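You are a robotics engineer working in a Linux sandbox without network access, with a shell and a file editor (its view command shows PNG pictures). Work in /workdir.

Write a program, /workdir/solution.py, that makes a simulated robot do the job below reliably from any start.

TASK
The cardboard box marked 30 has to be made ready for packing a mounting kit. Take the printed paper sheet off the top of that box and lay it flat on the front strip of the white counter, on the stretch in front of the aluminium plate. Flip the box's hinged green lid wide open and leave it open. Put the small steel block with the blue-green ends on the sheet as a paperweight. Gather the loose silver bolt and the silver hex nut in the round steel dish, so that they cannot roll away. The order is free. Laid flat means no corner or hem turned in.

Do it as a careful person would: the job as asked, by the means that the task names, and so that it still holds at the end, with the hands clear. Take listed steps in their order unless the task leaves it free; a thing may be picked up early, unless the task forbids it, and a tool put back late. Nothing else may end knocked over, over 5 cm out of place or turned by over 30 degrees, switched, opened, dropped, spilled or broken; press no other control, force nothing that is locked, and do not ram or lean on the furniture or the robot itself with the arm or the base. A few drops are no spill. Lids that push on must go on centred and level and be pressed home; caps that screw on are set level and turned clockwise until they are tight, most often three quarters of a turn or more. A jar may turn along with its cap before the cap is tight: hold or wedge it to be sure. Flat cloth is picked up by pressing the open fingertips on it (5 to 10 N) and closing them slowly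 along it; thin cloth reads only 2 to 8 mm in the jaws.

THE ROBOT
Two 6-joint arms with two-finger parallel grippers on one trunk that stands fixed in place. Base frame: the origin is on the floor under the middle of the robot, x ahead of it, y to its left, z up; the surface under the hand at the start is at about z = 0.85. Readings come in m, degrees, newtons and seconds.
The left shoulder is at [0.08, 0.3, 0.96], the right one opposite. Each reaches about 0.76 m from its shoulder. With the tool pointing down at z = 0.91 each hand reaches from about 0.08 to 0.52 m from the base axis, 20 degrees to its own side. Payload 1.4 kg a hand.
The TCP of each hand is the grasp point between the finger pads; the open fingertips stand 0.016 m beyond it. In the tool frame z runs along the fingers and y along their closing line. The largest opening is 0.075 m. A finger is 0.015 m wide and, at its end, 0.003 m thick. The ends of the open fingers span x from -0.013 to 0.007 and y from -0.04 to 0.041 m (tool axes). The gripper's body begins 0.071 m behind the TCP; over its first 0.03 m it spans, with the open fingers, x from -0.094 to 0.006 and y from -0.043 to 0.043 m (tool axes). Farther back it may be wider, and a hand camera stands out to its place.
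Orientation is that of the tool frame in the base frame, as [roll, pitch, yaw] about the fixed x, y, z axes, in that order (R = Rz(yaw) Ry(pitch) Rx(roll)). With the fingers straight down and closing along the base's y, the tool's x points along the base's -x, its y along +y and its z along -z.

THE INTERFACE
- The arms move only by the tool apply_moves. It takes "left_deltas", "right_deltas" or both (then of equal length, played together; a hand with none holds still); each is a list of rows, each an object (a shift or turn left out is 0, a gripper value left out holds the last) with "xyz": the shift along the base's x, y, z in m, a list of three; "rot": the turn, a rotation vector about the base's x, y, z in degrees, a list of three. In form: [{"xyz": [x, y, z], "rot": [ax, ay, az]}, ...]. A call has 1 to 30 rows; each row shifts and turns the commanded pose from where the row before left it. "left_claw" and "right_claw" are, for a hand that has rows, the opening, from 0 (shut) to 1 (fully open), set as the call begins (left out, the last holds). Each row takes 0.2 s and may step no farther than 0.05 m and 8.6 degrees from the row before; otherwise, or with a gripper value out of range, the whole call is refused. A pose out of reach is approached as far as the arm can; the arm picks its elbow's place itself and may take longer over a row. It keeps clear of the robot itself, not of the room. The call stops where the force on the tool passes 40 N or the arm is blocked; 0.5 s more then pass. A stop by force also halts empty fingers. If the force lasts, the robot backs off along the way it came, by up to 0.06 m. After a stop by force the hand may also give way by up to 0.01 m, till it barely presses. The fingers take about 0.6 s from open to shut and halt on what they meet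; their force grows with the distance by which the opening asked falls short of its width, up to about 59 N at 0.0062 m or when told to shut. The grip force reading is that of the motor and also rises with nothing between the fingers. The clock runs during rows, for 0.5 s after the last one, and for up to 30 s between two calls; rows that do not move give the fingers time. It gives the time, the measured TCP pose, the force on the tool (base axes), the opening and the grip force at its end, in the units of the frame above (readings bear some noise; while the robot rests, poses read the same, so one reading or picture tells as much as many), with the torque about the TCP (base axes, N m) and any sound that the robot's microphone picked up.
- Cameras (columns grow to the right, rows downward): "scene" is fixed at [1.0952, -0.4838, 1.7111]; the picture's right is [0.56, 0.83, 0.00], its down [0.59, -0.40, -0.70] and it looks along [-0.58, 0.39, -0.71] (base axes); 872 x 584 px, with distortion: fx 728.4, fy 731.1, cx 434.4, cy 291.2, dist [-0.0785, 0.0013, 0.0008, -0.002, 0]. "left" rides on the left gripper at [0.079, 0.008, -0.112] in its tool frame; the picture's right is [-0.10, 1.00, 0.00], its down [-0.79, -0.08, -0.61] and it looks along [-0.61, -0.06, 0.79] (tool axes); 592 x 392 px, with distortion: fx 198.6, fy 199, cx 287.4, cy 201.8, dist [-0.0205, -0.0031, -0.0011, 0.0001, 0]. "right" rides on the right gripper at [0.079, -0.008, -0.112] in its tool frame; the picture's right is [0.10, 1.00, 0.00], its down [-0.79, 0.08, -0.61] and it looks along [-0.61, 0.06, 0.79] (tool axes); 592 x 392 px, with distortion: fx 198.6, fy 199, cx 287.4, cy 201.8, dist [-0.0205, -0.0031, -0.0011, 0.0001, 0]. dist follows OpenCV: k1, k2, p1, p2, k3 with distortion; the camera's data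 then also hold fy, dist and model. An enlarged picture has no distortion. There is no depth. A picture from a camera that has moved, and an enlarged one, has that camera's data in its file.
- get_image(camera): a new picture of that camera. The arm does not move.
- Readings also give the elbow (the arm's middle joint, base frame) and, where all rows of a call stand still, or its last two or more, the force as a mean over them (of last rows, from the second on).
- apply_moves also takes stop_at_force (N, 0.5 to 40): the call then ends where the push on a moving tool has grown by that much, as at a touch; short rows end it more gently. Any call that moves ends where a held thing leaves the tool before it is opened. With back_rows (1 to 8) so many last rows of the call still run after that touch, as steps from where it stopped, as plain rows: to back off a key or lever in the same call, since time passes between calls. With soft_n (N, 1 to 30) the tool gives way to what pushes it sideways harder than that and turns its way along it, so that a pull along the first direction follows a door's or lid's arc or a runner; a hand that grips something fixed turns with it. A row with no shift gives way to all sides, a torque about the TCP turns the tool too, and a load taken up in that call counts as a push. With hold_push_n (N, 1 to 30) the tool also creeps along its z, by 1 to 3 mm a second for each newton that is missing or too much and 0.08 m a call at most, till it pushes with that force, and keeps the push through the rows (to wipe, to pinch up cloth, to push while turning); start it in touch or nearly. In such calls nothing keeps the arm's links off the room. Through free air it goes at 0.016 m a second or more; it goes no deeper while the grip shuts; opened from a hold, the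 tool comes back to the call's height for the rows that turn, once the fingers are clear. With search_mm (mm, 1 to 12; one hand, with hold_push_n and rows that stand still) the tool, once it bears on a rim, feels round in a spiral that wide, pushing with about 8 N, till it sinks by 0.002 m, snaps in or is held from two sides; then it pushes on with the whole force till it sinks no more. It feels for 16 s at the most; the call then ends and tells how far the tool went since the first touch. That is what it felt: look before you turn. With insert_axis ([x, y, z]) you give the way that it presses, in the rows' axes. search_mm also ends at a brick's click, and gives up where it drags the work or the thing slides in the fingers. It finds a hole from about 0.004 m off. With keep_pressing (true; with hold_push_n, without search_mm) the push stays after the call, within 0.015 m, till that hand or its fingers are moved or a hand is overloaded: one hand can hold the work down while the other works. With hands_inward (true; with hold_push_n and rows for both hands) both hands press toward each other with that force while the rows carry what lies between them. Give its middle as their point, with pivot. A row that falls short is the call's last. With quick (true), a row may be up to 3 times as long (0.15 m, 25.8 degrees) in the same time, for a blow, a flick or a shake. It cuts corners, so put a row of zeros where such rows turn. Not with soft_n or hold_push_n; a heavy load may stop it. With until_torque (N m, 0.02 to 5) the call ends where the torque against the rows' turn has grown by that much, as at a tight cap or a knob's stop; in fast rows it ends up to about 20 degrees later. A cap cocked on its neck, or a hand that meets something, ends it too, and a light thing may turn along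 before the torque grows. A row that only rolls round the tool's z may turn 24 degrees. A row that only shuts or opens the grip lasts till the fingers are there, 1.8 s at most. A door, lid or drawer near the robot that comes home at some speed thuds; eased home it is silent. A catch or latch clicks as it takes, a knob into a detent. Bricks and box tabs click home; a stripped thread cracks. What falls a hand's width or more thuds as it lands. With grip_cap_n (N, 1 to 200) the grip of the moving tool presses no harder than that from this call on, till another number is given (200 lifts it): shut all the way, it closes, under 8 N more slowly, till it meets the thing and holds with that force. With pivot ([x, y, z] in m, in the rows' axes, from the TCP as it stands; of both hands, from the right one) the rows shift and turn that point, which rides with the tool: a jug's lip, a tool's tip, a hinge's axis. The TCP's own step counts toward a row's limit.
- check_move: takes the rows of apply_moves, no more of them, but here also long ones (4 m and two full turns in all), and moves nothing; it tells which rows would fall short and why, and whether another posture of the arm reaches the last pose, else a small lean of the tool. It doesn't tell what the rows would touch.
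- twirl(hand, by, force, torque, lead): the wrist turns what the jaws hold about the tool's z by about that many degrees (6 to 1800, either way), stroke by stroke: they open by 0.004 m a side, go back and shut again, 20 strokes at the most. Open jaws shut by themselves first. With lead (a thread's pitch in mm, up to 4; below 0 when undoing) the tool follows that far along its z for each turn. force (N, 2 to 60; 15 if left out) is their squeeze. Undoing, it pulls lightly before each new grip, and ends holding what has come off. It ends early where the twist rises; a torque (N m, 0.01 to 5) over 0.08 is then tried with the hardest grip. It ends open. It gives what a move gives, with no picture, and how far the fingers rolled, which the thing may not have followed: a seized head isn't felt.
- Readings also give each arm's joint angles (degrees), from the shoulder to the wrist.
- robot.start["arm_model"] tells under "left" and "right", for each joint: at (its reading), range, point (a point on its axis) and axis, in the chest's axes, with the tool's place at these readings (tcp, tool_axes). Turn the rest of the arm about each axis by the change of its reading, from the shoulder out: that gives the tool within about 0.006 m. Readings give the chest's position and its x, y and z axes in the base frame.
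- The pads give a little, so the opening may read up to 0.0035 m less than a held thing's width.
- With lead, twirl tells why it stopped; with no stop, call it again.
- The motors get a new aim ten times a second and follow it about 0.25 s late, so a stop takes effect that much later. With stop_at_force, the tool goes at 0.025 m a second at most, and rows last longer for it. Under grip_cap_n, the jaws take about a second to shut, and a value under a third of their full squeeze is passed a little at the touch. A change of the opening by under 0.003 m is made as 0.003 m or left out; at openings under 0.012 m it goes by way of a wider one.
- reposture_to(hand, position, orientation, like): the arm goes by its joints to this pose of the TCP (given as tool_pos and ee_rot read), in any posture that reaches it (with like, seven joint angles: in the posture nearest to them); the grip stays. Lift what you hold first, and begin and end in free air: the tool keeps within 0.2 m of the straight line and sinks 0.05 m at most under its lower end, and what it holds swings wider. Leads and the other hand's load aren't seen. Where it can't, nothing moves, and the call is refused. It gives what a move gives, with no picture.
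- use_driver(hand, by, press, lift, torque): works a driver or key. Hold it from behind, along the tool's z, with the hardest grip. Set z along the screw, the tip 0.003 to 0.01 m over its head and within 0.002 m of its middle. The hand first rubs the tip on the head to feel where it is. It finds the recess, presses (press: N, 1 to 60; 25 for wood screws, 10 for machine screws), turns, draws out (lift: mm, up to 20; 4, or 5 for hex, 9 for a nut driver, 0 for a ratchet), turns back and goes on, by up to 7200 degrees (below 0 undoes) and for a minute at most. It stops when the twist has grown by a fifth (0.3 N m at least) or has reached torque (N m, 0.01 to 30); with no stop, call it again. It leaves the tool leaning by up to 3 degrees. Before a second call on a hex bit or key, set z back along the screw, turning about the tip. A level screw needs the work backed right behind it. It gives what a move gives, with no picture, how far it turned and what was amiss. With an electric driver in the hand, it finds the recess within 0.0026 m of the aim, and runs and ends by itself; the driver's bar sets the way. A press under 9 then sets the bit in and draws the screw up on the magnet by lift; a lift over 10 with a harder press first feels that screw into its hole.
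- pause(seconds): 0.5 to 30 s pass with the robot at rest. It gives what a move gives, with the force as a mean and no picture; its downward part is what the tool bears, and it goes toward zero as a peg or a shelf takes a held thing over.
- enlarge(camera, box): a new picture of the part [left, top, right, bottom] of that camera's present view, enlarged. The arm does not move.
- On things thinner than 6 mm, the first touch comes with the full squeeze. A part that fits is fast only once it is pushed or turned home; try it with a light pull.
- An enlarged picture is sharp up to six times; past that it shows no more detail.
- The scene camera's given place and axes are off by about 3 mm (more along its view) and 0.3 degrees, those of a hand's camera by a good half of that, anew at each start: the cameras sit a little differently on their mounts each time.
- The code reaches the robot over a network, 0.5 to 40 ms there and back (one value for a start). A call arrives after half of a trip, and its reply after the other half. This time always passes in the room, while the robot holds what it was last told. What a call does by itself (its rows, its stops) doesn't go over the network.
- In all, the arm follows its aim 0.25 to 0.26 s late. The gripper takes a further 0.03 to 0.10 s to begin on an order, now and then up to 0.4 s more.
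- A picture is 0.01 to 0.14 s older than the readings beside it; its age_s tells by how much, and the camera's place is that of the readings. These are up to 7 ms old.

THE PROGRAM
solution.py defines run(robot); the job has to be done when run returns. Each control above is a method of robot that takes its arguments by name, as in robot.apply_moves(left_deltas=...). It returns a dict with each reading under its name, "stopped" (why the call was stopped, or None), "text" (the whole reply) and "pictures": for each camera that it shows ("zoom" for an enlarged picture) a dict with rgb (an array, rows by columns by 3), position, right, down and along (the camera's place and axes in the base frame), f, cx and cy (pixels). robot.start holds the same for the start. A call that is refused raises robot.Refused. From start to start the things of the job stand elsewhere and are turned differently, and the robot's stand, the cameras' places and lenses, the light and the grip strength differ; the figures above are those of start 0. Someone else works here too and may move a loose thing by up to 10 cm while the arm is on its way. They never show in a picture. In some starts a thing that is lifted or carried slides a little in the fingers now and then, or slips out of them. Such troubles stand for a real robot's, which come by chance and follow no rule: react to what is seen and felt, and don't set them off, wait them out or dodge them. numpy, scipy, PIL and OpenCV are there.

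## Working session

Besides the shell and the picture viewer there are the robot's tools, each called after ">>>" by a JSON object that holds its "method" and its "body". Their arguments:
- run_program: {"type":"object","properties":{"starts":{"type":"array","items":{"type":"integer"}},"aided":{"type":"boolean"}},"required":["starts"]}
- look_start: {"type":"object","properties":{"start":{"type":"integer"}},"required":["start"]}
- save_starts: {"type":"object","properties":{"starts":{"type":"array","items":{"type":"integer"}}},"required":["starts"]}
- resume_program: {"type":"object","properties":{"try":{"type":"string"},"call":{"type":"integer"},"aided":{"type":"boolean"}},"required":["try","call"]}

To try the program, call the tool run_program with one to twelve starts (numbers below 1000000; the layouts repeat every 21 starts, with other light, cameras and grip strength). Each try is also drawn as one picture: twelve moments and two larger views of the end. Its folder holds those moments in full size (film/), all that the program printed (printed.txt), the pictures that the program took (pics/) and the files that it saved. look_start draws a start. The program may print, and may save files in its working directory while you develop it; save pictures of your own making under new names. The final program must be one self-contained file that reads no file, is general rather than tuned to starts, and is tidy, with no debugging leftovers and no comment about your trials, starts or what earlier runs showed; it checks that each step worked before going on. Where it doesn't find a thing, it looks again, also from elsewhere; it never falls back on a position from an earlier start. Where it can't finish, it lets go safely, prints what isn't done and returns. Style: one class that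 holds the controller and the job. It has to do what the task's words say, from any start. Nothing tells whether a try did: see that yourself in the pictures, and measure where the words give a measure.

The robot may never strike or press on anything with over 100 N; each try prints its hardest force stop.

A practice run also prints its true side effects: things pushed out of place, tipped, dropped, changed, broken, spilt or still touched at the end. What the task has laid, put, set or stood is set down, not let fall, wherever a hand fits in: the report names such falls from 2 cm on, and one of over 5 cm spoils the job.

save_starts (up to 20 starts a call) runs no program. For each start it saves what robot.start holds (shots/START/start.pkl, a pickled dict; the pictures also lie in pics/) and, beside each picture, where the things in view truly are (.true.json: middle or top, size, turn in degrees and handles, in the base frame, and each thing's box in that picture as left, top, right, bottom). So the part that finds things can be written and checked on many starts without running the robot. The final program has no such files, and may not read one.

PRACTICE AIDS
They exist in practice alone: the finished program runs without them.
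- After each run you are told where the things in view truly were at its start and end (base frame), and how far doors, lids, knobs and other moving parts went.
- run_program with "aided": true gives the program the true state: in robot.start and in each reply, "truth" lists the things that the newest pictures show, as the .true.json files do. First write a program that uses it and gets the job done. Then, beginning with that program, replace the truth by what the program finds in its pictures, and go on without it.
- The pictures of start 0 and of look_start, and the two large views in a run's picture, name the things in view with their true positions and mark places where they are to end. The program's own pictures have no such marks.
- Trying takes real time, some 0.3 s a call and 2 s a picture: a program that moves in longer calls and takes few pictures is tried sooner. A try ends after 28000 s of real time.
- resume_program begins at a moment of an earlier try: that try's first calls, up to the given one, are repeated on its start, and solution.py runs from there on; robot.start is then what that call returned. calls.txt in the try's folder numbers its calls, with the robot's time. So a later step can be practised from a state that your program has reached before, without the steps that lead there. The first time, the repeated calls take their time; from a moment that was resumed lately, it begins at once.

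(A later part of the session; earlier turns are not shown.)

View /workdir/tmp/ends079.png

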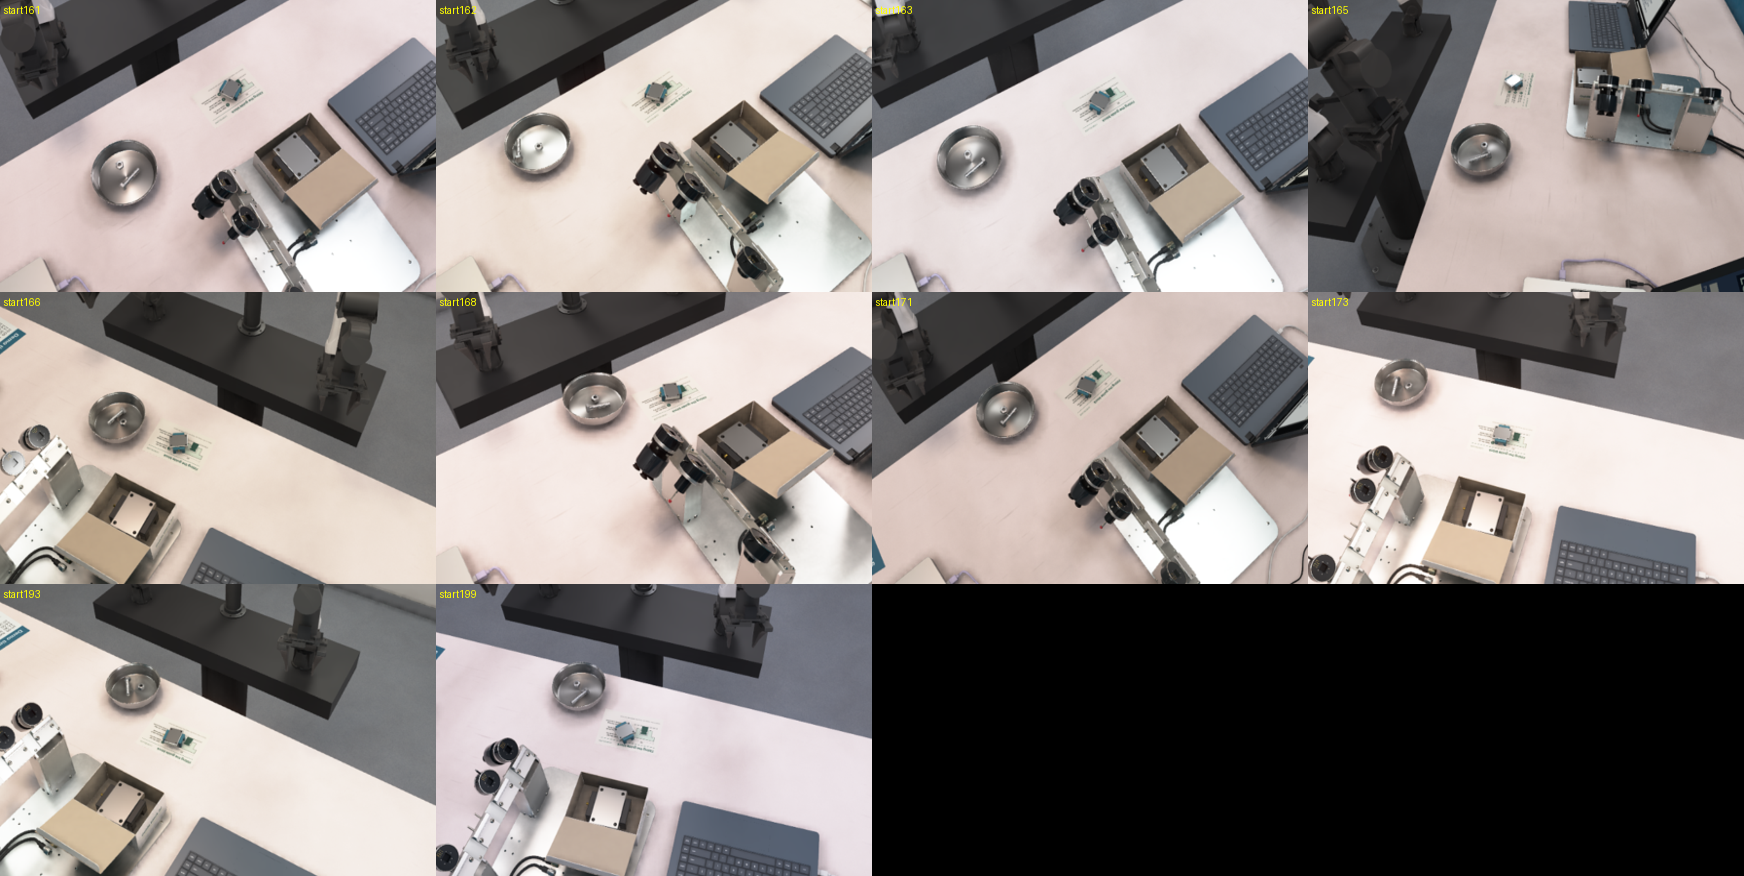

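>>> {"method": "run_program", "body": {"starts": [174,175,176,177,179,180,195,196,197,198,200,201]}}

```text
start 174: the program ran to its end; ended at 307 s after 235 calls; force stops 0; side effects: none; picture: runs/080_start174/film.png
truly, at the start (base frame, m): printed paper sheet middle [0.645, 0.045, 0.918], its own corners [[0.591, 0.128, 0.918], [0.592, -0.037, 0.92], [0.699, -0.037, 0.918], [0.698, 0.128, 0.919]], 100% lying open; counter front strip top [0.405, 0.07, 0.85], turned -90.0 degrees; white cardboard box lid middle [0.641, 0.045, 0.916], turned to -0.0 degrees (shut 0.0, open 165.0); small sample block middle [0.467, 0.219, 0.859], turned -86.0 degrees; bolt middle [0.513, -0.278, 0.859], turned -9.0 degrees; parts dish top [0.337, -0.105, 0.864], turned 166.0 degrees; nut middle [0.539, -0.147, 0.854], turned 93.0 degrees; steel parts dish middle [0.337, -0.105, 0.871], turned 166.0 degrees; dark laptop ctrl key middle [0.668, 0.31, 0.868], slid to -0.0 (shut 0.0, open 0.002); dark laptop alt key middle [0.668, 0.327, 0.868], slid to -0.0 (shut 0.0, open 0.002); dark laptop left key middle [0.669, 0.292, 0.868], slid to -0.0 (shut 0.0, open 0.002); dark laptop up key middle [0.67, 0.274, 0.868], slid to -0.0 (shut 0.0, open 0.002); dark laptop down key middle [0.67, 0.256, 0.868], slid to -0.0 (shut 0.0, open 0.002); dark laptop right key middle [0.671, 0.238, 0.868], slid to -0.0 (shut 0.0, open 0.002); dark laptop space key middle [0.665, 0.388, 0.868], slid to -0.0 (shut 0.0, open 0.002); dark laptop slash key middle [0.687, 0.306, 0.868], slid to -0.0 (shut 0.0, open 0.002)
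truly, at the end (base frame, m): printed paper sheet middle [0.446, 0.056, 0.85], its own corners [[0.393, 0.139, 0.85], [0.391, -0.026, 0.852], [0.498, -0.027, 0.85], [0.5, 0.138, 0.851]], 100% lying open; counter front strip top [0.405, 0.07, 0.85], turned -90.0 degrees; white cardboard box lid middle [0.769, 0.047, 0.935], turned to 165.0 degrees (shut 0.0, open 165.0); small sample block middle [0.443, 0.064, 0.86], turned -106.0 degrees; bolt middle [0.325, -0.095, 0.873], turned 21.0 degrees; parts dish top [0.337, -0.105, 0.864], turned 166.0 degrees; nut middle [0.344, -0.129, 0.868], turned 110.0 degrees; steel parts dish middle [0.337, -0.105, 0.871], turned 166.0 degrees; grey laptop network plug middle [0.595, -0.527, 0.862], turned 1.0 degrees; dark laptop space key middle [0.665, 0.388, 0.868], slid to -0.0 (shut 0.0, open 0.002); demo flyer middle [0.385, -0.73, 0.85], its own corners [[0.3, -0.827, 0.85], [0.448, -0.842, 0.85], [0.47, -0.633, 0.85], [0.322, -0.618, 0.85]], 100% lying open; dark laptop alt key middle [0.668, 0.327, 0.868], slid to -0.0 (shut 0.0, open 0.002); dark laptop ctrl key middle [0.668, 0.31, 0.868], slid to -0.0 (shut 0.0, open 0.002); suction tool middle [0.67, -0.192, 1.026], turned 87.0 degrees; dark laptop left key middle [0.669, 0.292, 0.868], slid to -0.0 (shut 0.0, open 0.002); dark laptop alt key middle [0.663, 0.448, 0.868], slid to -0.0 (shut 0.0, open 0.002)
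truly, parts that move: white cardboard box lid turns from 0 (shut) to 165 (open) degrees: -0 at the start, -0 to 165 on the way, 165 at the end; dark laptop ctrl key slides from 0 (shut) to 2 (open) mm: -0 at the start, -0 to -0 on the way, -0 at the end; dark laptop alt key slides from 0 (shut) to 2 (open) mm: -0 at the start, -0 to -0 on the way, -0 at the end; dark laptop left key slides from 0 (shut) to 2 (open) mm: -0 at the start, -0 to -0 on the way, -0 at the end; dark laptop up key slides from 0 (shut) to 2 (open) mm: -0 at the start, -0 to -0 on the way, -0 at the end; dark laptop down key slides from 0 (shut) to 2 (open) mm: -0 at the start, -0 to -0 on the way, -0 at the end; dark laptop right key slides from 0 (shut) to 2 (open) mm: -0 at the start, -0 to -0 on the way, -0 at the end; dark laptop space key slides from 0 (shut) to 2 (open) mm: -0 at the start, -0 to -0 on the way, -0 at the end
The job is done.

start 175: the program ran to its end; ended at 314 s after 239 calls; force stops 0; side effects: none; picture: runs/080_start175/film.png
truly, at the start (base frame, m): printed paper sheet middle [0.645, 0.045, 0.918], its own corners [[0.591, 0.128, 0.918], [0.592, -0.037, 0.92], [0.699, -0.037, 0.918], [0.698, 0.128, 0.919]], 100% lying open; counter front strip top [0.405, 0.07, 0.85], turned -90.0 degrees; white cardboard box lid middle [0.641, 0.045, 0.916], turned to -0.0 degrees (shut 0.0, open 165.0); small sample block middle [0.402, 0.396, 0.859], turned -55.0 degrees; bolt middle [0.507, -0.149, 0.859], turned -157.0 degrees; parts dish top [0.352, -0.192, 0.864], turned -112.0 degrees; nut middle [0.531, -0.082, 0.854], turned -131.0 degrees; steel parts dish middle [0.352, -0.192, 0.871], turned -112.0 degrees; grey laptop network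 plug middle [0.595, -0.527, 0.862], turned 1.0 degrees; suction tool middle [0.67, -0.192, 1.026], turned 87.0 degrees; dark laptop ctrl key middle [0.668, 0.31, 0.868], slid to -0.0 (shut 0.0, open 0.002); dark laptop alt key middle [0.668, 0.327, 0.868], slid to -0.0 (shut 0.0, open 0.002); dark laptop left key middle [0.669, 0.292, 0.868], slid to -0.0 (shut 0.0, open 0.002); dark laptop up key middle [0.67, 0.274, 0.868], slid to -0.0 (shut 0.0, open 0.002); dark laptop down key middle [0.67, 0.256, 0.868], slid to -0.0 (shut 0.0, open 0.002); dark laptop right key middle [0.671, 0.238, 0.868], slid to -0.0 (shut 0.0, open 0.002)
truly, at the end (base frame, m): printed paper sheet middle [0.428, 0.004, 0.85], its own corners [[0.374, 0.087, 0.85], [0.374, -0.078, 0.852], [0.481, -0.078, 0.85], [0.481, 0.087, 0.851]], 100% lying open; counter front strip top [0.405, 0.07, 0.85], turned -90.0 degrees; white cardboard box lid middle [0.761, 0.046, 0.944], turned to 155.2 degrees (shut 0.0, open 165.0); small sample block middle [0.431, -0.011, 0.86], turned -84.0 degrees; bolt middle [0.352, -0.18, 0.873], turned -157.0 degrees; parts dish top [0.352, -0.192, 0.864], turned -112.0 degrees; nut middle [0.377, -0.211, 0.868], turned -155.0 degrees; steel parts dish middle [0.352, -0.192, 0.871], turned -112.0 degrees; grey laptop network plug middle [0.595, -0.527, 0.862], turned 1.0 degrees; dark laptop space key middle [0.665, 0.388, 0.868], slid to -0.0 (shut 0.0, open 0.002); demo flyer middle [0.385, -0.73, 0.85], its own corners [[0.3, -0.827, 0.85], [0.448, -0.842, 0.85], [0.47, -0.633, 0.85], [0.322, -0.618, 0.85]], 100% lying open; suction tool middle [0.67, -0.192, 1.026], turned 87.0 degrees; dark laptop alt key middle [0.668, 0.327, 0.868], slid to -0.0 (shut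 0.0, open 0.002); dark laptop ctrl key middle [0.668, 0.31, 0.868], slid to -0.0 (shut 0.0, open 0.002); grey laptop ctrl key middle [0.622, -0.562, 0.873], slid to -0.0 (shut 0.0, open 0.002); dark laptop left key middle [0.669, 0.292, 0.868], slid to -0.0 (shut 0.0, open 0.002)
truly, parts that move: white cardboard box lid turns from 0 (shut) to 165 (open) degrees: -0 at the start, -0 to 155.2 on the way, 155.2 at the end; dark laptop ctrl key slides from 0 (shut) to 2 (open) mm: -0 at the start, -0 to -0 on the way, -0 at the end; dark laptop alt key slides from 0 (shut) to 2 (open) mm: -0 at the start, -0 to -0 on the way, -0 at the end; dark laptop left key slides from 0 (shut) to 2 (open) mm: -0 at the start, -0 to -0 on the way, -0 at the end; dark laptop up key slides from 0 (shut) to 2 (open) mm: -0 at the start, -0 to -0 on the way, -0 at the end; dark laptop down key slides from 0 (shut) to 2 (open) mm: -0 at the start, -0 to -0 on the way, -0 at the end; dark laptop right key slides from 0 (shut) to 2 (open) mm: -0 at the start, -0 to -0 on the way, -0 at the end; grey laptop ctrl key slides from 0 (shut) to 2 (open) mm: -0 at the start, -0 to -0 on the way, -0 at the end
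The job is done.

start 176: the program ran to its end; ended at 312 s after 240 calls; force stops 0; side effects: none; picture: runs/080_start176/film.png
truly, at the start (base frame, m): printed paper sheet middle [0.695, -0.105, 0.918], its own corners [[0.641, -0.022, 0.918], [0.642, -0.187, 0.92], [0.749, -0.187, 0.918], [0.748, -0.022, 0.919]], 100% lying open; counter front strip top [0.455, -0.08, 0.85], turned -90.0 degrees; white cardboard box lid middle [0.691, -0.105, 0.916], turned to -0.0 degrees (shut 0.0, open 165.0); small sample block middle [0.52, 0.132, 0.859], turned -116.0 degrees; bolt middle [0.585, -0.433, 0.859], turned 29.0 degrees; parts dish top [0.42, -0.46, 0.864], turned 45.0 degrees; nut middle [0.494, -0.178, 0.854], turned -44.0 degrees; steel parts dish middle [0.42, -0.46, 0.871], turned 45.0 degrees; dark laptop menu key middle [0.712, 0.316, 0.868], slid to -0.0 (shut 0.0, open 0.002); dark laptop alt key middle [0.713, 0.298, 0.868], slid to -0.0 (shut 0.0, open 0.002); dark laptop fn key middle [0.712, 0.334, 0.868], slid to -0.0 (shut 0.0, open 0.002); dark laptop ctrl key middle [0.711, 0.354, 0.868], slid to -0.0 (shut 0.0, open 0.002); dark laptop space key middle [0.715, 0.238, 0.868], slid to -0.0 (shut 0.0, open 0.002); dark laptop Z key middle [0.731, 0.317, 0.868], slid to -0.0 (shut 0.0, open 0.002); dark laptop X key middle [0.732, 0.299, 0.868], slid to -0.0 (shut 0.0, open 0.002); dark laptop shift key middle [0.73, 0.346, 0.868], slid to -0.0 (shut 0.0, open 0.002)
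truly, at the end (base frame, m): printed paper sheet middle [0.477, -0.135, 0.85], its own corners [[0.42, -0.055, 0.85], [0.427, -0.22, 0.852], [0.533, -0.216, 0.85], [0.527, -0.051, 0.851]], 100% lying open; counter front strip top [0.455, -0.08, 0.85], turned -90.0 degrees; white cardboard box lid middle [0.82, -0.107, 0.935], turned to 165.0 degrees (shut 0.0, open 165.0); small sample block middle [0.486, -0.144, 0.86], turned -142.0 degrees; bolt middle [0.434, -0.473, 0.873], turned 18.0 degrees; parts dish top [0.42, -0.46, 0.864], turned 45.0 degrees; nut middle [0.417, -0.441, 0.868], turned -98.0 degrees; steel parts dish middle [0.42, -0.46, 0.871], turned 45.0 degrees
truly, parts that move: white cardboard box lid turns from 0 (shut) to 165 (open) degrees: -0 at the start, -0 to 165 on the way, 165 at the end; dark laptop menu key slides from 0 (shut) to 2 (open) mm: -0 at the start, -0 to -0 on the way, -0 at the end; dark laptop alt key slides from 0 (shut) to 2 (open) mm: -0 at the start, -0 to -0 on the way, -0 at the end; dark laptop fn key slides from 0 (shut) to 2 (open) mm: -0 at the start, -0 to -0 on the way, -0 at the end; dark laptop ctrl key slides from 0 (shut) to 2 (open) mm: -0 at the start, -0 to -0 on the way, -0 at the end; dark laptop space key slides from 0 (shut) to 2 (open) mm: -0 at the start, -0 to -0 on the way, -0 at the end; dark laptop Z key slides from 0 (shut) to 2 (open) mm: -0 at the start, -0 to -0 on the way, -0 at the end; dark laptop X key slides from 0 (shut) to 2 (open) mm: -0 at the start, -0 to -0 on the way, -0 at the end
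The job is done.

start 177: the program ran to its end; ended at 308 s after 242 calls; force stops 0; side effects: none; picture: runs/080_start177/film.png
truly, at the start (base frame, m): printed paper sheet middle [0.695, -0.105, 0.918], its own corners [[0.641, -0.022, 0.918], [0.642, -0.187, 0.92], [0.749, -0.187, 0.918], [0.748, -0.022, 0.919]], 100% lying open; counter front strip top [0.455, -0.08, 0.85], turned -90.0 degrees; white cardboard box lid middle [0.691, -0.105, 0.916], turned to -0.0 degrees (shut 0.0, open 165.0); small sample block middle [0.376, 0.193, 0.859], turned -26.0 degrees; bolt middle [0.472, -0.295, 0.859], turned -50.0 degrees; parts dish top [0.463, -0.477, 0.864], turned -113.0 degrees; nut middle [0.513, -0.231, 0.854], turned -127.0 degrees; steel parts dish middle [0.463, -0.477, 0.871], turned -113.0 degrees; dark laptop menu key middle [0.712, 0.316, 0.868], slid to -0.0 (shut 0.0, open 0.002); dark laptop alt key middle [0.713, 0.298, 0.868], slid to -0.0 (shut 0.0, open 0.002); dark laptop fn key middle [0.712, 0.334, 0.868], slid to -0.0 (shut 0.0, open 0.002); dark laptop ctrl key middle [0.711, 0.354, 0.868], slid to -0.0 (shut 0.0, open 0.002); dark laptop space key middle [0.715, 0.238, 0.868], slid to -0.0 (shut 0.0, open 0.002); dark laptop X key middle [0.732, 0.299, 0.868], slid to -0.0 (shut 0.0, open 0.002); dark laptop shift key middle [0.73, 0.346, 0.868], slid to -0.0 (shut 0.0, open 0.002); dark laptop C key middle [0.732, 0.281, 0.868], slid to -0.0 (shut 0.0, open 0.002)
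truly, at the end (base frame, m): printed paper sheet middle [0.472, -0.142, 0.85], its own corners [[0.42, -0.058, 0.85], [0.417, -0.223, 0.852], [0.524, -0.226, 0.85], [0.527, -0.061, 0.851]], 100% lying open; counter front strip top [0.455, -0.08, 0.85], turned -90.0 degrees; white cardboard box lid middle [0.818, -0.106, 0.935], turned to 165.0 degrees (shut 0.0, open 165.0); small sample block middle [0.477, -0.125, 0.86], turned -52.0 degrees; bolt middle [0.48, -0.477, 0.873], turned -97.0 degrees; parts dish top [0.463, -0.477, 0.864], turned -113.0 degrees; nut middle [0.448, -0.478, 0.868], turned -160.0 degrees; steel parts dish middle [0.463, -0.477, 0.871], turned -113.0 degrees; suction tool middle [0.72, -0.342, 1.026], turned 87.0 degrees
truly, parts that move: white cardboard box lid turns from 0 (shut) to 165 (open) degrees: -0 at the start, -0 to 165 on the way, 165 at the end; dark laptop menu key slides from 0 (shut) to 2 (open) mm: -0 at the start, -0 to -0 on the way, -0 at the end; dark laptop alt key slides from 0 (shut) to 2 (open) mm: -0 at the start, -0 to -0 on the way, -0 at the end; dark laptop fn key slides from 0 (shut) to 2 (open) mm: -0 at the start, -0 to -0 on the way, -0 at the end; dark laptop ctrl key slides from 0 (shut) to 2 (open) mm: -0 at the start, -0 to -0 on the way, -0 at the end; dark laptop space key slides from 0 (shut) to 2 (open) mm: -0 at the start, -0 to -0 on the way, -0 at the end; dark laptop X key slides from 0 (shut) to 2 (open) mm: -0 at the start, -0 to -0 on the way, -0 at the end; dark laptop shift key slides from 0 (shut) to 2 (open) mm: -0 at the start, -0 to -0 on the way, -0 at the end
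The job is done.

start 179: the program ran to its end; ended at 303 s after 234 calls; force stops 0; side effects: none; picture: runs/080_start179/film.png
truly, at the start (base frame, m): printed paper sheet middle [0.695, 0.145, 0.918], its own corners [[0.641, 0.228, 0.918], [0.642, 0.063, 0.92], [0.749, 0.063, 0.918], [0.748, 0.228, 0.919]], 100% lying open; counter front strip top [0.455, 0.17, 0.85], turned -90.0 degrees; white cardboard box lid middle [0.691, 0.145, 0.916], turned to -0.0 degrees (shut 0.0, open 165.0); small sample block middle [0.481, 0.452, 0.859], turned 160.0 degrees; bolt middle [0.502, -0.062, 0.859], turned 106.0 degrees; parts dish top [0.445, -0.226, 0.864], turned -109.0 degrees; nut middle [0.431, 0.033, 0.854], turned -128.0 degrees; steel parts dish middle [0.445, -0.226, 0.871], turned -109.0 degrees; dark laptop right key middle [0.721, 0.338, 0.868], slid to -0.0 (shut 0.0, open 0.002); dark laptop down key middle [0.72, 0.356, 0.868], slid to -0.0 (shut 0.0, open 0.002); dark laptop up key middle [0.72, 0.374, 0.868], slid to -0.0 (shut 0.0, open 0.002); dark laptop left key middle [0.719, 0.392, 0.868], slid to -0.0 (shut 0.0, open 0.002); white cardboard box middle [0.696, 0.145, 0.886], turned -90.0 degrees; dark laptop ctrl key middle [0.718, 0.41, 0.868], slid to -0.0 (shut 0.0, open 0.002); dark laptop end key middle [0.74, 0.339, 0.868], slid to -0.0 (shut 0.0, open 0.002); dark laptop alt key middle [0.718, 0.427, 0.868], slid to -0.0 (shut 0.0, open 0.002)
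truly, at the end (base frame, m): printed paper sheet middle [0.475, 0.113, 0.851], its own corners [[0.418, 0.193, 0.853], [0.426, 0.028, 0.854], [0.532, 0.033, 0.85], [0.525, 0.198, 0.851]], 100% lying open; counter front strip top [0.455, 0.17, 0.85], turned -90.0 degrees; white cardboard box lid middle [0.823, 0.145, 0.935], turned to 165.0 degrees (shut 0.0, open 165.0); small sample block middle [0.482, 0.104, 0.86], turned 116.0 degrees; bolt middle [0.461, -0.229, 0.873], turned 86.0 degrees; parts dish top [0.445, -0.226, 0.864], turned -109.0 degrees; nut middle [0.434, -0.23, 0.868], turned -168.0 degrees; steel parts dish middle [0.445, -0.226, 0.871], turned -109.0 degrees; demo flyer middle [0.435, -0.63, 0.85], its own corners [[0.35, -0.727, 0.85], [0.498, -0.742, 0.85], [0.52, -0.533, 0.85], [0.372, -0.518, 0.85]], 100% lying open; grey laptop network plug middle [0.645, -0.427, 0.862], turned 1.0 degrees; grey laptop ctrl key middle [0.672, -0.462, 0.873], slid to -0.0 (shut 0.0, open 0.002)
truly, parts that move: white cardboard box lid turns from 0 (shut) to 165 (open) degrees: -0 at the start, -0 to 165 on the way, 165 at the end; dark laptop right key slides from 0 (shut) to 2 (open) mm: -0 at the start, -0 to -0 on the way, -0 at the end; dark laptop down key slides from 0 (shut) to 2 (open) mm: -0 at the start, -0 to -0 on the way, -0 at the end; dark laptop up key slides from 0 (shut) to 2 (open) mm: -0 at the start, -0 to -0 on the way, -0 at the end; dark laptop left key slides from 0 (shut) to 2 (open) mm: -0 at the start, -0 to -0 on the way, -0 at the end; dark laptop ctrl key slides from 0 (shut) to 2 (open) mm: -0 at the start, -0 to -0 on the way, -0 at the end; dark laptop end key slides from 0 (shut) to 2 (open) mm: -0 at the start, -0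 to -0 on the way, -0 at the end; dark laptop alt key slides from 0 (shut) to 2 (open) mm: -0 at the start, -0 to -0 on the way, -0 at the end
The job is done.

start 180: the program ran to its end; ended at 341 s after 262 calls; force stops 0; side effects: none; picture: runs/080_start180/film.png
truly, at the start (base frame, m): printed paper sheet middle [0.695, 0.095, 0.918], its own corners [[0.641, 0.178, 0.918], [0.642, 0.013, 0.92], [0.749, 0.013, 0.918], [0.748, 0.178, 0.919]], 100% lying open; counter front strip top [0.455, 0.12, 0.85], turned -90.0 degrees; white cardboard box lid middle [0.691, 0.095, 0.916], turned to -0.0 degrees (shut 0.0, open 165.0); small sample block middle [0.572, 0.362, 0.859], turned 79.0 degrees; bolt middle [0.442, -0.114, 0.859], turned -129.0 degrees; parts dish top [0.419, -0.28, 0.864], turned -35.0 degrees; nut middle [0.507, 0.06, 0.854], turned -102.0 degrees; steel parts dish middle [0.419, -0.28, 0.871], turned -35.0 degrees; dark laptop down key middle [0.72, 0.306, 0.868], slid to -0.0 (shut 0.0, open 0.002); dark laptop up key middle [0.72, 0.324, 0.868], slid to -0.0 (shut 0.0, open 0.002); dark laptop right key middle [0.721, 0.288, 0.868], slid to -0.0 (shut 0.0, open 0.002); dark laptop left key middle [0.719, 0.342, 0.868], slid to -0.0 (shut 0.0, open 0.002); dark laptop ctrl key middle [0.718, 0.36, 0.868], slid to -0.0 (shut 0.0, open 0.002); dark laptop alt key middle [0.718, 0.377, 0.868], slid to -0.0 (shut 0.0, open 0.002); dark laptop shift key middle [0.738, 0.322, 0.868], slid to -0.0 (shut 0.0, open 0.002); dark laptop end key middle [0.74, 0.289, 0.868], slid to -0.0 (shut 0.0, open 0.002)
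truly, at the end (base frame, m): printed paper sheet middle [0.481, 0.063, 0.85], its own corners [[0.423, 0.143, 0.85], [0.431, -0.022, 0.852], [0.538, -0.017, 0.85], [0.53, 0.148, 0.851]], 100% lying open; counter front strip top [0.455, 0.12, 0.85], turned -90.0 degrees; white cardboard box lid middle [0.828, 0.097, 0.935], turned to 165.0 degrees (shut 0.0, open 165.0); small sample block middle [0.484, 0.056, 0.86], turned 44.0 degrees; bolt middle [0.411, -0.266, 0.873], turned -152.0 degrees; parts dish top [0.419, -0.28, 0.864], turned -35.0 degrees; nut middle [0.431, -0.3, 0.868], turned -114.0 degrees; steel parts dish middle [0.419, -0.28, 0.871], turned -35.0 degrees; demo flyer middle [0.435, -0.68, 0.85], its own corners [[0.35, -0.777, 0.85], [0.498, -0.792, 0.85], [0.52, -0.583, 0.85], [0.372, -0.568, 0.85]], 100% lying open; grey laptop network plug middle [0.645, -0.477, 0.862], turned 1.0 degrees
truly, parts that move: white cardboard box lid turns from 0 (shut) to 165 (open) degrees: -0 at the start, -0 to 165 on the way, 165 at the end; dark laptop down key slides from 0 (shut) to 2 (open) mm: -0 at the start, -0 to -0 on the way, -0 at the end; dark laptop up key slides from 0 (shut) to 2 (open) mm: -0 at the start, -0 to -0 on the way, -0 at the end; dark laptop right key slides from 0 (shut) to 2 (open) mm: -0 at the start, -0 to -0 on the way, -0 at the end; dark laptop left key slides from 0 (shut) to 2 (open) mm: -0 at the start, -0 to -0 on the way, -0 at the end; dark laptop ctrl key slides from 0 (shut) to 2 (open) mm: -0 at the start, -0 to -0 on the way, -0 at the end; dark laptop alt key slides from 0 (shut) to 2 (open) mm: -0 at the start, -0 to -0 on the way, -0 at the end; dark laptop shift key slides from 0 (shut) to 2 (open) mm: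 -0 at the start, -0 to -0 on the way, -0 at the end
Starting a step afresh: the fingertips did not catch the lid.
The job is done.

start 195: the program ran to its end; ended at 344 s after 258 calls; force stops 0; side effects: none; picture: runs/080_start195/film.png
truly, at the start (base frame, m): printed paper sheet middle [0.645, 0.045, 0.918], its own corners [[0.591, 0.128, 0.918], [0.592, -0.037, 0.92], [0.699, -0.037, 0.918], [0.698, 0.128, 0.919]], 100% lying open; counter front strip top [0.405, 0.07, 0.85], turned -90.0 degrees; white cardboard box lid middle [0.641, 0.045, 0.916], turned to -0.0 degrees (shut 0.0, open 165.0); small sample block middle [0.467, 0.219, 0.859], turned -86.0 degrees; bolt middle [0.513, -0.278, 0.859], turned -9.0 degrees; parts dish top [0.337, -0.105, 0.864], turned 166.0 degrees; nut middle [0.539, -0.147, 0.854], turned 93.0 degrees; steel parts dish middle [0.337, -0.105, 0.871], turned 166.0 degrees; dark laptop ctrl key middle [0.668, 0.31, 0.868], slid to -0.0 (shut 0.0, open 0.002); dark laptop left key middle [0.669, 0.292, 0.868], slid to -0.0 (shut 0.0, open 0.002); dark laptop alt key middle [0.668, 0.327, 0.868], slid to -0.0 (shut 0.0, open 0.002); dark laptop up key middle [0.67, 0.274, 0.868], slid to -0.0 (shut 0.0, open 0.002); dark laptop down key middle [0.67, 0.256, 0.868], slid to -0.0 (shut 0.0, open 0.002); dark laptop right key middle [0.671, 0.238, 0.868], slid to -0.0 (shut 0.0, open 0.002); dark laptop space key middle [0.665, 0.388, 0.868], slid to -0.0 (shut 0.0, open 0.002); dark laptop slash key middle [0.687, 0.306, 0.868], slid to -0.0 (shut 0.0, open 0.002)
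truly, at the end (base frame, m): printed paper sheet middle [0.45, 0.056, 0.85], its own corners [[0.397, 0.139, 0.85], [0.396, -0.026, 0.852], [0.503, -0.027, 0.85], [0.504, 0.138, 0.851]], 100% lying open; counter front strip top [0.405, 0.07, 0.85], turned -90.0 degrees; white cardboard box lid middle [0.771, 0.047, 0.935], turned to 165.0 degrees (shut 0.0, open 165.0); small sample block middle [0.455, 0.06, 0.86], turned -106.0 degrees; bolt middle [0.352, -0.118, 0.873], turned 25.0 degrees; parts dish top [0.337, -0.105, 0.864], turned 166.0 degrees; nut middle [0.321, -0.089, 0.868], turned 114.0 degrees; steel parts dish middle [0.337, -0.105, 0.871], turned 166.0 degrees; grey laptop network plug middle [0.595, -0.527, 0.862], turned 1.0 degrees; demo flyer middle [0.385, -0.73, 0.85], its own corners [[0.3, -0.827, 0.85], [0.448, -0.842, 0.85], [0.47, -0.633, 0.85], [0.322, -0.618, 0.85]], 100% lying open; dark laptop space key middle [0.665, 0.388, 0.868], slid to -0.0 (shut 0.0, open 0.002); dark laptop alt key middle [0.668, 0.327, 0.868], slid to -0.0 (shut 0.0, open 0.002); suction tool middle [0.67, -0.192, 1.026], turned 87.0 degrees; dark laptop ctrl key middle [0.668, 0.31, 0.868], slid to -0.0 (shut 0.0, open 0.002); dark laptop left key middle [0.669, 0.292, 0.868], slid to -0.0 (shut 0.0, open 0.002); dark laptop alt key middle [0.663, 0.448, 0.868], slid to -0.0 (shut 0.0, open 0.002)
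truly, parts that move: white cardboard box lid turns from 0 (shut) to 165 (open) degrees: -0 at the start, -0 to 165 on the way, 165 at the end; dark laptop ctrl key slides from 0 (shut) to 2 (open) mm: -0 at the start, -0 to -0 on the way, -0 at the end; dark laptop left key slides from 0 (shut) to 2 (open) mm: -0 at the start, -0 to -0 on the way, -0 at the end; dark laptop alt key slides from 0 (shut) to 2 (open) mm: -0 at the start, -0 to -0 on the way, -0 at the end; dark laptop up key slides from 0 (shut) to 2 (open) mm: -0 at the start, -0 to -0 on the way, -0 at the end; dark laptop down key slides from 0 (shut) to 2 (open) mm: -0 at the start, -0 to -0 on the way, -0 at the end; dark laptop right key slides from 0 (shut) to 2 (open) mm: -0 at the start, -0 to -0 on the way, -0 at the end; dark laptop space key slides from 0 (shut) to 2 (open) mm: -0 at the start, -0 to -0 on the way, -0 at the end
Starting a step afresh: the bolt is not where it was.
The job is done.

start 196: the program ran to its end; ended at 306 s after 240 calls; force stops 0; side effects: none; picture: runs/080_start196/film.png
truly, at the start (base frame, m): printed paper sheet middle [0.645, 0.045, 0.918], its own corners [[0.591, 0.128, 0.918], [0.592, -0.037, 0.92], [0.699, -0.037, 0.918], [0.698, 0.128, 0.919]], 100% lying open; counter front strip top [0.405, 0.07, 0.85], turned -90.0 degrees; white cardboard box lid middle [0.641, 0.045, 0.916], turned to -0.0 degrees (shut 0.0, open 165.0); small sample block middle [0.402, 0.396, 0.859], turned -55.0 degrees; bolt middle [0.507, -0.149, 0.859], turned -157.0 degrees; parts dish top [0.352, -0.192, 0.864], turned -112.0 degrees; nut middle [0.531, -0.082, 0.854], turned -131.0 degrees; steel parts dish middle [0.352, -0.192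, 0.871], turned -112.0 degrees; suction tool middle [0.67, -0.192, 1.026], turned 87.0 degrees; grey laptop network plug middle [0.595, -0.527, 0.862], turned 1.0 degrees; dark laptop ctrl key middle [0.668, 0.31, 0.868], slid to -0.0 (shut 0.0, open 0.002); dark laptop left key middle [0.669, 0.292, 0.868], slid to -0.0 (shut 0.0, open 0.002); dark laptop alt key middle [0.668, 0.327, 0.868], slid to -0.0 (shut 0.0, open 0.002); dark laptop up key middle [0.67, 0.274, 0.868], slid to -0.0 (shut 0.0, open 0.002); dark laptop down key middle [0.67, 0.256, 0.868], slid to -0.0 (shut 0.0, open 0.002); dark laptop right key middle [0.671, 0.238, 0.868], slid to -0.0 (shut 0.0, open 0.002)
truly, at the end (base frame, m): printed paper sheet middle [0.428, 0.006, 0.85], its own corners [[0.373, 0.087, 0.85], [0.377, -0.078, 0.852], [0.484, -0.075, 0.85], [0.48, 0.09, 0.851]], 100% lying open; counter front strip top [0.405, 0.07, 0.85], turned -90.0 degrees; white cardboard box lid middle [0.768, 0.047, 0.936], turned to 163.8 degrees (shut 0.0, open 165.0); small sample block middle [0.422, -0.013, 0.86], turned -85.0 degrees; bolt middle [0.351, -0.178, 0.873], turned -158.0 degrees; parts dish top [0.352, -0.192, 0.864], turned -112.0 degrees; nut middle [0.374, -0.211, 0.868], turned -143.0 degrees; steel parts dish middle [0.352, -0.192, 0.871], turned -112.0 degrees; grey laptop network plug middle [0.595, -0.527, 0.862], turned 1.0 degrees; suction tool middle [0.67, -0.192, 1.026], turned 87.0 degrees; dark laptop space key middle [0.665, 0.388, 0.868], slid to -0.0 (shut 0.0, open 0.002); dark laptop alt key middle [0.668, 0.327, 0.868], slid to -0.0 (shut 0.0, open 0.002); demo flyer middle [0.385, -0.73, 0.85], its own corners [[0.3, -0.827, 0.85], [0.448, -0.842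, 0.85], [0.47, -0.633, 0.85], [0.322, -0.618, 0.85]], 100% lying open; dark laptop ctrl key middle [0.668, 0.31, 0.868], slid to -0.0 (shut 0.0, open 0.002); dark laptop alt key middle [0.663, 0.448, 0.868], slid to -0.0 (shut 0.0, open 0.002); dark laptop left key middle [0.669, 0.292, 0.868], slid to -0.0 (shut 0.0, open 0.002)
truly, parts that move: white cardboard box lid turns from 0 (shut) to 165 (open) degrees: -0 at the start, -0 to 163.8 on the way, 163.8 at the end; dark laptop ctrl key slides from 0 (shut) to 2 (open) mm: -0 at the start, -0 to -0 on the way, -0 at the end; dark laptop left key slides from 0 (shut) to 2 (open) mm: -0 at the start, -0 to -0 on the way, -0 at the end; dark laptop alt key slides from 0 (shut) to 2 (open) mm: -0 at the start, -0 to -0 on the way, -0 at the end; dark laptop up key slides from 0 (shut) to 2 (open) mm: -0 at the start, -0 to -0 on the way, -0 at the end; dark laptop down key slides from 0 (shut) to 2 (open) mm: -0 at the start, -0 to -0 on the way, -0 at the end; dark laptop right key slides from 0 (shut) to 2 (open) mm: -0 at the start, -0 to -0 on the way, -0 at the end; grey laptop ctrl key slides from 0 (shut) to 2 (open) mm: -0 at the start, -0 to -0 on the way, -0 at the end
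The job is done.

start 197: the program ran to its end; ended at 308 s after 241 calls; force stops 0; side effects: none; picture: runs/080_start197/film.png
truly, at the start (base frame, m): printed paper sheet middle [0.695, -0.105, 0.918], its own corners [[0.641, -0.022, 0.918], [0.642, -0.187, 0.92], [0.749, -0.187, 0.918], [0.748, -0.022, 0.919]], 100% lying open; counter front strip top [0.455, -0.08, 0.85], turned -90.0 degrees; white cardboard box lid middle [0.691, -0.105, 0.916], turned to -0.0 degrees (shut 0.0, open 165.0); small sample block middle [0.52, 0.132, 0.859], turned -116.0 degrees; bolt middle [0.585, -0.433, 0.859], turned 29.0 degrees; parts dish top [0.42, -0.46, 0.864], turned 45.0 degrees; nut middle [0.494, -0.178, 0.854], turned -44.0 degrees; steel parts dish middle [0.42, -0.46, 0.871], turned 45.0 degrees; dark laptop menu key middle [0.712, 0.316, 0.868], slid to -0.0 (shut 0.0, open 0.002); dark laptop alt key middle [0.713, 0.298, 0.868], slid to -0.0 (shut 0.0, open 0.002); dark laptop fn key middle [0.712, 0.334, 0.868], slid to -0.0 (shut 0.0, open 0.002); dark laptop ctrl key middle [0.711, 0.354, 0.868], slid to -0.0 (shut 0.0, open 0.002); dark laptop network plug middle [0.705, 0.394, 0.86], turned 2.0 degrees; dark laptop space key middle [0.715, 0.238, 0.868], slid to -0.0 (shut 0.0, open 0.002); dark laptop Z key middle [0.731, 0.317, 0.868], slid to -0.0 (shut 0.0, open 0.002); dark laptop X key middle [0.732, 0.299, 0.868], slid to -0.0 (shut 0.0, open 0.002)
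truly, at the end (base frame, m): printed paper sheet middle [0.475, -0.135, 0.85], its own corners [[0.42, -0.054, 0.85], [0.424, -0.219, 0.852], [0.531, -0.216, 0.85], [0.527, -0.051, 0.851]], 100% lying open; counter front strip top [0.455, -0.08, 0.85], turned -90.0 degrees; white cardboard box lid middle [0.813, -0.105, 0.935], turned to 165.0 degrees (shut 0.0, open 165.0); small sample block middle [0.497, -0.149, 0.86], turned -142.0 degrees; bolt middle [0.429, -0.476, 0.873], turned 20.0 degrees; parts dish top [0.42, -0.46, 0.864], turned 45.0 degrees; nut middle [0.416, -0.45, 0.868], turned -96.0 degrees; steel parts dish middle [0.42, -0.46, 0.871], turned 45.0 degrees
truly, parts that move: white cardboard box lid turns from 0 (shut) to 165 (open) degrees: -0 at the start, -0 to 165 on the way, 165 at the end; dark laptop menu key slides from 0 (shut) to 2 (open) mm: -0 at the start, -0 to -0 on the way, -0 at the end; dark laptop alt key slides from 0 (shut) to 2 (open) mm: -0 at the start, -0 to -0 on the way, -0 at the end; dark laptop fn key slides from 0 (shut) to 2 (open) mm: -0 at the start, -0 to -0 on the way, -0 at the end; dark laptop ctrl key slides from 0 (shut) to 2 (open) mm: -0 at the start, -0 to -0 on the way, -0 at the end; dark laptop space key slides from 0 (shut) to 2 (open) mm: -0 at the start, -0 to -0 on the way, -0 at the end; dark laptop Z key slides from 0 (shut) to 2 (open) mm: -0 at the start, -0 to -0 on the way, -0 at the end; dark laptop X key slides from 0 (shut) to 2 (open) mm: -0 at the start, -0 to -0 on the way, -0 at the end
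The job is done.

start 198: the program ran to its end; ended at 308 s after 234 calls; force stops 0; side effects: none; picture: runs/080_start198/film.png
truly, at the start (base frame, m): printed paper sheet middle [0.695, -0.105, 0.918], its own corners [[0.641, -0.022, 0.918], [0.642, -0.187, 0.92], [0.749, -0.187, 0.918], [0.748, -0.022, 0.919]], 100% lying open; counter front strip top [0.455, -0.08, 0.85], turned -90.0 degrees; white cardboard box lid middle [0.691, -0.105, 0.916], turned to -0.0 degrees (shut 0.0, open 165.0); small sample block middle [0.376, 0.193, 0.859], turned -26.0 degrees; bolt middle [0.472, -0.295, 0.859], turned -50.0 degrees; parts dish top [0.463, -0.477, 0.864], turned -113.0 degrees; nut middle [0.513, -0.231, 0.854], turned -127.0 degrees; steel parts dish middle [0.463, -0.477, 0.871], turned -113.0 degrees; dark laptop menu key middle [0.712, 0.316, 0.868], slid to -0.0 (shut 0.0, open 0.002); dark laptop alt key middle [0.713, 0.298, 0.868], slid to -0.0 (shut 0.0, open 0.002); dark laptop fn key middle [0.712, 0.334, 0.868], slid to -0.0 (shut 0.0, open 0.002); dark laptop ctrl key middle [0.711, 0.354, 0.868], slid to -0.0 (shut 0.0, open 0.002); dark laptop network plug middle [0.705, 0.394, 0.86], turned 2.0 degrees; dark laptop space key middle [0.715, 0.238, 0.868], slid to -0.0 (shut 0.0, open 0.002); dark laptop Z key middle [0.731, 0.317, 0.868], slid to -0.0 (shut 0.0, open 0.002); dark laptop X key middle [0.732, 0.299, 0.868], slid to -0.0 (shut 0.0, open 0.002)
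truly, at the end (base frame, m): printed paper sheet middle [0.473, -0.141, 0.85], its own corners [[0.42, -0.058, 0.85], [0.419, -0.223, 0.852], [0.526, -0.224, 0.85], [0.527, -0.059, 0.851]], 100% lying open; counter front strip top [0.455, -0.08, 0.85], turned -90.0 degrees; white cardboard box lid middle [0.817, -0.106, 0.935], turned to 165.0 degrees (shut 0.0, open 165.0); small sample block middle [0.479, -0.115, 0.86], turned -52.0 degrees; bolt middle [0.478, -0.468, 0.873], turned -72.0 degrees; parts dish top [0.463, -0.477, 0.864], turned -113.0 degrees; nut middle [0.447, -0.479, 0.868], turned -156.0 degrees; steel parts dish middle [0.463, -0.477, 0.871], turned -113.0 degrees
truly, parts that move: white cardboard box lid turns from 0 (shut) to 165 (open) degrees: -0 at the start, -0 to 165 on the way, 165 at the end; dark laptop menu key slides from 0 (shut) to 2 (open) mm: -0 at the start, -0 to -0 on the way, -0 at the end; dark laptop alt key slides from 0 (shut) to 2 (open) mm: -0 at the start, -0 to -0 on the way, -0 at the end; dark laptop fn key slides from 0 (shut) to 2 (open) mm: -0 at the start, -0 to -0 on the way, -0 at the end; dark laptop ctrl key slides from 0 (shut) to 2 (open) mm: -0 at the start, -0 to -0 on the way, -0 at the end; dark laptop space key slides from 0 (shut) to 2 (open) mm: -0 at the start, -0 to -0 on the way, -0 at the end; dark laptop Z key slides from 0 (shut) to 2 (open) mm: -0 at the start, -0 to -0 on the way, -0 at the end; dark laptop X key slides from 0 (shut) to 2 (open) mm: -0 at the start, -0 to -0 on the way, -0 at the end
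The job is done.

start 200: the program ran to its end; ended at 310 s after 239 calls; force stops 0; side effects: none; picture: runs/080_start200/film.png
truly, at the start (base frame, m): printed paper sheet middle [0.695, 0.145, 0.918], its own corners [[0.641, 0.228, 0.918], [0.642, 0.063, 0.92], [0.749, 0.063, 0.918], [0.748, 0.228, 0.919]], 100% lying open; counter front strip top [0.455, 0.17, 0.85], turned -90.0 degrees; white cardboard box lid middle [0.691, 0.145, 0.916], turned to -0.0 degrees (shut 0.0, open 165.0); small sample block middle [0.481, 0.452, 0.859], turned 160.0 degrees; bolt middle [0.502, -0.062, 0.859], turned 106.0 degrees; parts dish top [0.445, -0.226, 0.864], turned -109.0 degrees; nut middle [0.431, 0.033, 0.854], turned -128.0 degrees; steel parts dish middle [0.445, -0.226, 0.871], turned -109.0 degrees; dark laptop right key middle [0.721, 0.338, 0.868], slid to -0.0 (shut 0.0, open 0.002); dark laptop down key middle [0.72, 0.356, 0.868], slid to -0.0 (shut 0.0, open 0.002); dark laptop up key middle [0.72, 0.374, 0.868], slid to -0.0 (shut 0.0, open 0.002); white cardboard box middle [0.696, 0.145, 0.886], turned -90.0 degrees; dark laptop left key middle [0.719, 0.392, 0.868], slid to -0.0 (shut 0.0, open 0.002); dark laptop ctrl key middle [0.718, 0.41, 0.868], slid to -0.0 (shut 0.0, open 0.002); dark laptop end key middle [0.74, 0.339, 0.868], slid to -0.0 (shut 0.0, open 0.002); dark laptop alt key middle [0.718, 0.427, 0.868], slid to -0.0 (shut 0.0, open 0.002)
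truly, at the end (base frame, m): printed paper sheet middle [0.475, 0.114, 0.85], its own corners [[0.423, 0.197, 0.85], [0.421, 0.032, 0.852], [0.528, 0.031, 0.85], [0.53, 0.196, 0.851]], 100% lying open; counter front strip top [0.455, 0.17, 0.85], turned -90.0 degrees; white cardboard box lid middle [0.82, 0.145, 0.935], turned to 165.0 degrees (shut 0.0, open 165.0); small sample block middle [0.473, 0.096, 0.86], turned 121.0 degrees; bolt middle [0.462, -0.224, 0.873], turned 90.0 degrees; parts dish top [0.445, -0.226, 0.864], turned -109.0 degrees; nut middle [0.435, -0.225, 0.868], turned -170.0 degrees; steel parts dish middle [0.445, -0.226, 0.871], turned -109.0 degrees; demo flyer middle [0.435, -0.63, 0.85], its own corners [[0.35, -0.727, 0.85], [0.498, -0.742, 0.85], [0.52, -0.533, 0.85], [0.372, -0.518, 0.85]], 100% lying open; grey laptop network plug middle [0.645, -0.427, 0.862], turned 1.0 degrees; grey laptop ctrl key middle [0.672, -0.462, 0.873], slid to -0.0 (shut 0.0, open 0.002); grey laptop fn key middle [0.672, -0.482, 0.873], slid to -0.0 (shut 0.0, open 0.002)
truly, parts that move: white cardboard box lid turns from 0 (shut) to 165 (open) degrees: -0 at the start, -0 to 165 on the way, 165 at the end; dark laptop right key slides from 0 (shut) to 2 (open) mm: -0 at the start, -0 to -0 on the way, -0 at the end; dark laptop down key slides from 0 (shut) to 2 (open) mm: -0 at the start, -0 to -0 on the way, -0 at the end; dark laptop up key slides from 0 (shut) to 2 (open) mm: -0 at the start, -0 to -0 on the way, -0 at the end; dark laptop left key slides from 0 (shut) to 2 (open) mm: -0 at the start, -0 to -0 on the way, -0 at the end; dark laptop ctrl key slides from 0 (shut) to 2 (open) mm: -0 at the start, -0 to -0 on the way, -0 at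 the end; dark laptop end key slides from 0 (shut) to 2 (open) mm: -0 at the start, -0 to -0 on the way, -0 at the end; dark laptop alt key slides from 0 (shut) to 2 (open) mm: -0 at the start, -0 to -0 on the way, -0 at the end
The job is done.

start 201: the program ran to its end; ended at 409 s after 327 calls; force stops 0; side effects: none; picture: runs/080_start201/film.png
truly, at the start (base frame, m): printed paper sheet middle [0.695, 0.095, 0.918], its own corners [[0.641, 0.178, 0.918], [0.642, 0.013, 0.92], [0.749, 0.013, 0.918], [0.748, 0.178, 0.919]], 100% lying open; counter front strip top [0.455, 0.12, 0.85], turned -90.0 degrees; white cardboard box lid middle [0.691, 0.095, 0.916], turned to -0.0 degrees (shut 0.0, open 165.0); small sample block middle [0.572, 0.362, 0.859], turned 79.0 degrees; bolt middle [0.442, -0.114, 0.859], turned -129.0 degrees; parts dish top [0.419, -0.28, 0.864], turned -35.0 degrees; nut middle [0.507, 0.06, 0.854], turned -102.0 degrees; steel parts dish middle [0.419, -0.28, 0.871], turned -35.0 degrees; dark laptop down key middle [0.72, 0.306, 0.868], slid to -0.0 (shut 0.0, open 0.002); dark laptop up key middle [0.72, 0.324, 0.868], slid to -0.0 (shut 0.0, open 0.002); dark laptop right key middle [0.721, 0.288, 0.868], slid to -0.0 (shut 0.0, open 0.002); dark laptop left key middle [0.719, 0.342, 0.868], slid to -0.0 (shut 0.0, open 0.002); dark laptop ctrl key middle [0.718, 0.36, 0.868], slid to -0.0 (shut 0.0, open 0.002); dark laptop alt key middle [0.718, 0.377, 0.868], slid to -0.0 (shut 0.0, open 0.002); dark laptop shift key middle [0.738, 0.322, 0.868], slid to -0.0 (shut 0.0, open 0.002); dark laptop end key middle [0.74, 0.289, 0.868], slid to -0.0 (shut 0.0, open 0.002)
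truly, at the end (base frame, m): printed paper sheet middle [0.479, 0.065, 0.85], its own corners [[0.422, 0.145, 0.85], [0.428, -0.019, 0.852], [0.535, -0.015, 0.85], [0.529, 0.15, 0.851]], 100% lying open; counter front strip top [0.455, 0.12, 0.85], turned -90.0 degrees; white cardboard box lid middle [0.818, 0.095, 0.935], turned to 165.0 degrees (shut 0.0, open 165.0); small sample block middle [0.484, 0.059, 0.86], turned 45.0 degrees; bolt middle [0.426, -0.297, 0.873], turned -153.0 degrees; parts dish top [0.419, -0.28, 0.864], turned -35.0 degrees; nut middle [0.419, -0.261, 0.868], turned -118.0 degrees; steel parts dish middle [0.419, -0.28, 0.871], turned -35.0 degrees; demo flyer middle [0.435, -0.68, 0.85], its own corners [[0.35, -0.777, 0.85], [0.498, -0.792, 0.85], [0.52, -0.583, 0.85], [0.372, -0.568, 0.85]], 100% lying open; grey laptop network plug middle [0.645, -0.477, 0.862], turned 1.0 degrees
truly, parts that move: white cardboard box lid turns from 0 (shut) to 165 (open) degrees: -0 at the start, -0 to 165 on the way, 165 at the end; dark laptop down key slides from 0 (shut) to 2 (open) mm: -0 at the start, -0 to -0 on the way, -0 at the end; dark laptop up key slides from 0 (shut) to 2 (open) mm: -0 at the start, -0 to -0 on the way, -0 at the end; dark laptop right key slides from 0 (shut) to 2 (open) mm: -0 at the start, -0 to -0 on the way, -0 at the end; dark laptop left key slides from 0 (shut) to 2 (open) mm: -0 at the start, -0 to -0 on the way, -0 at the end; dark laptop ctrl key slides from 0 (shut) to 2 (open) mm: -0 at the start, -0 to -0 on the way, -0 at the end; dark laptop alt key slides from 0 (shut) to 2 (open) mm: -0 at the start, -0 to -0 on the way, -0 at the end; dark laptop shift key slides from 0 (shut) to 2 (open) mm: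 -0 at the start, -0 to -0 on the way, -0 at the end
Starting a step afresh: the nut is not between the fingers.
Starting a step afresh: the nut is not between the fingers.
The job is done.
```

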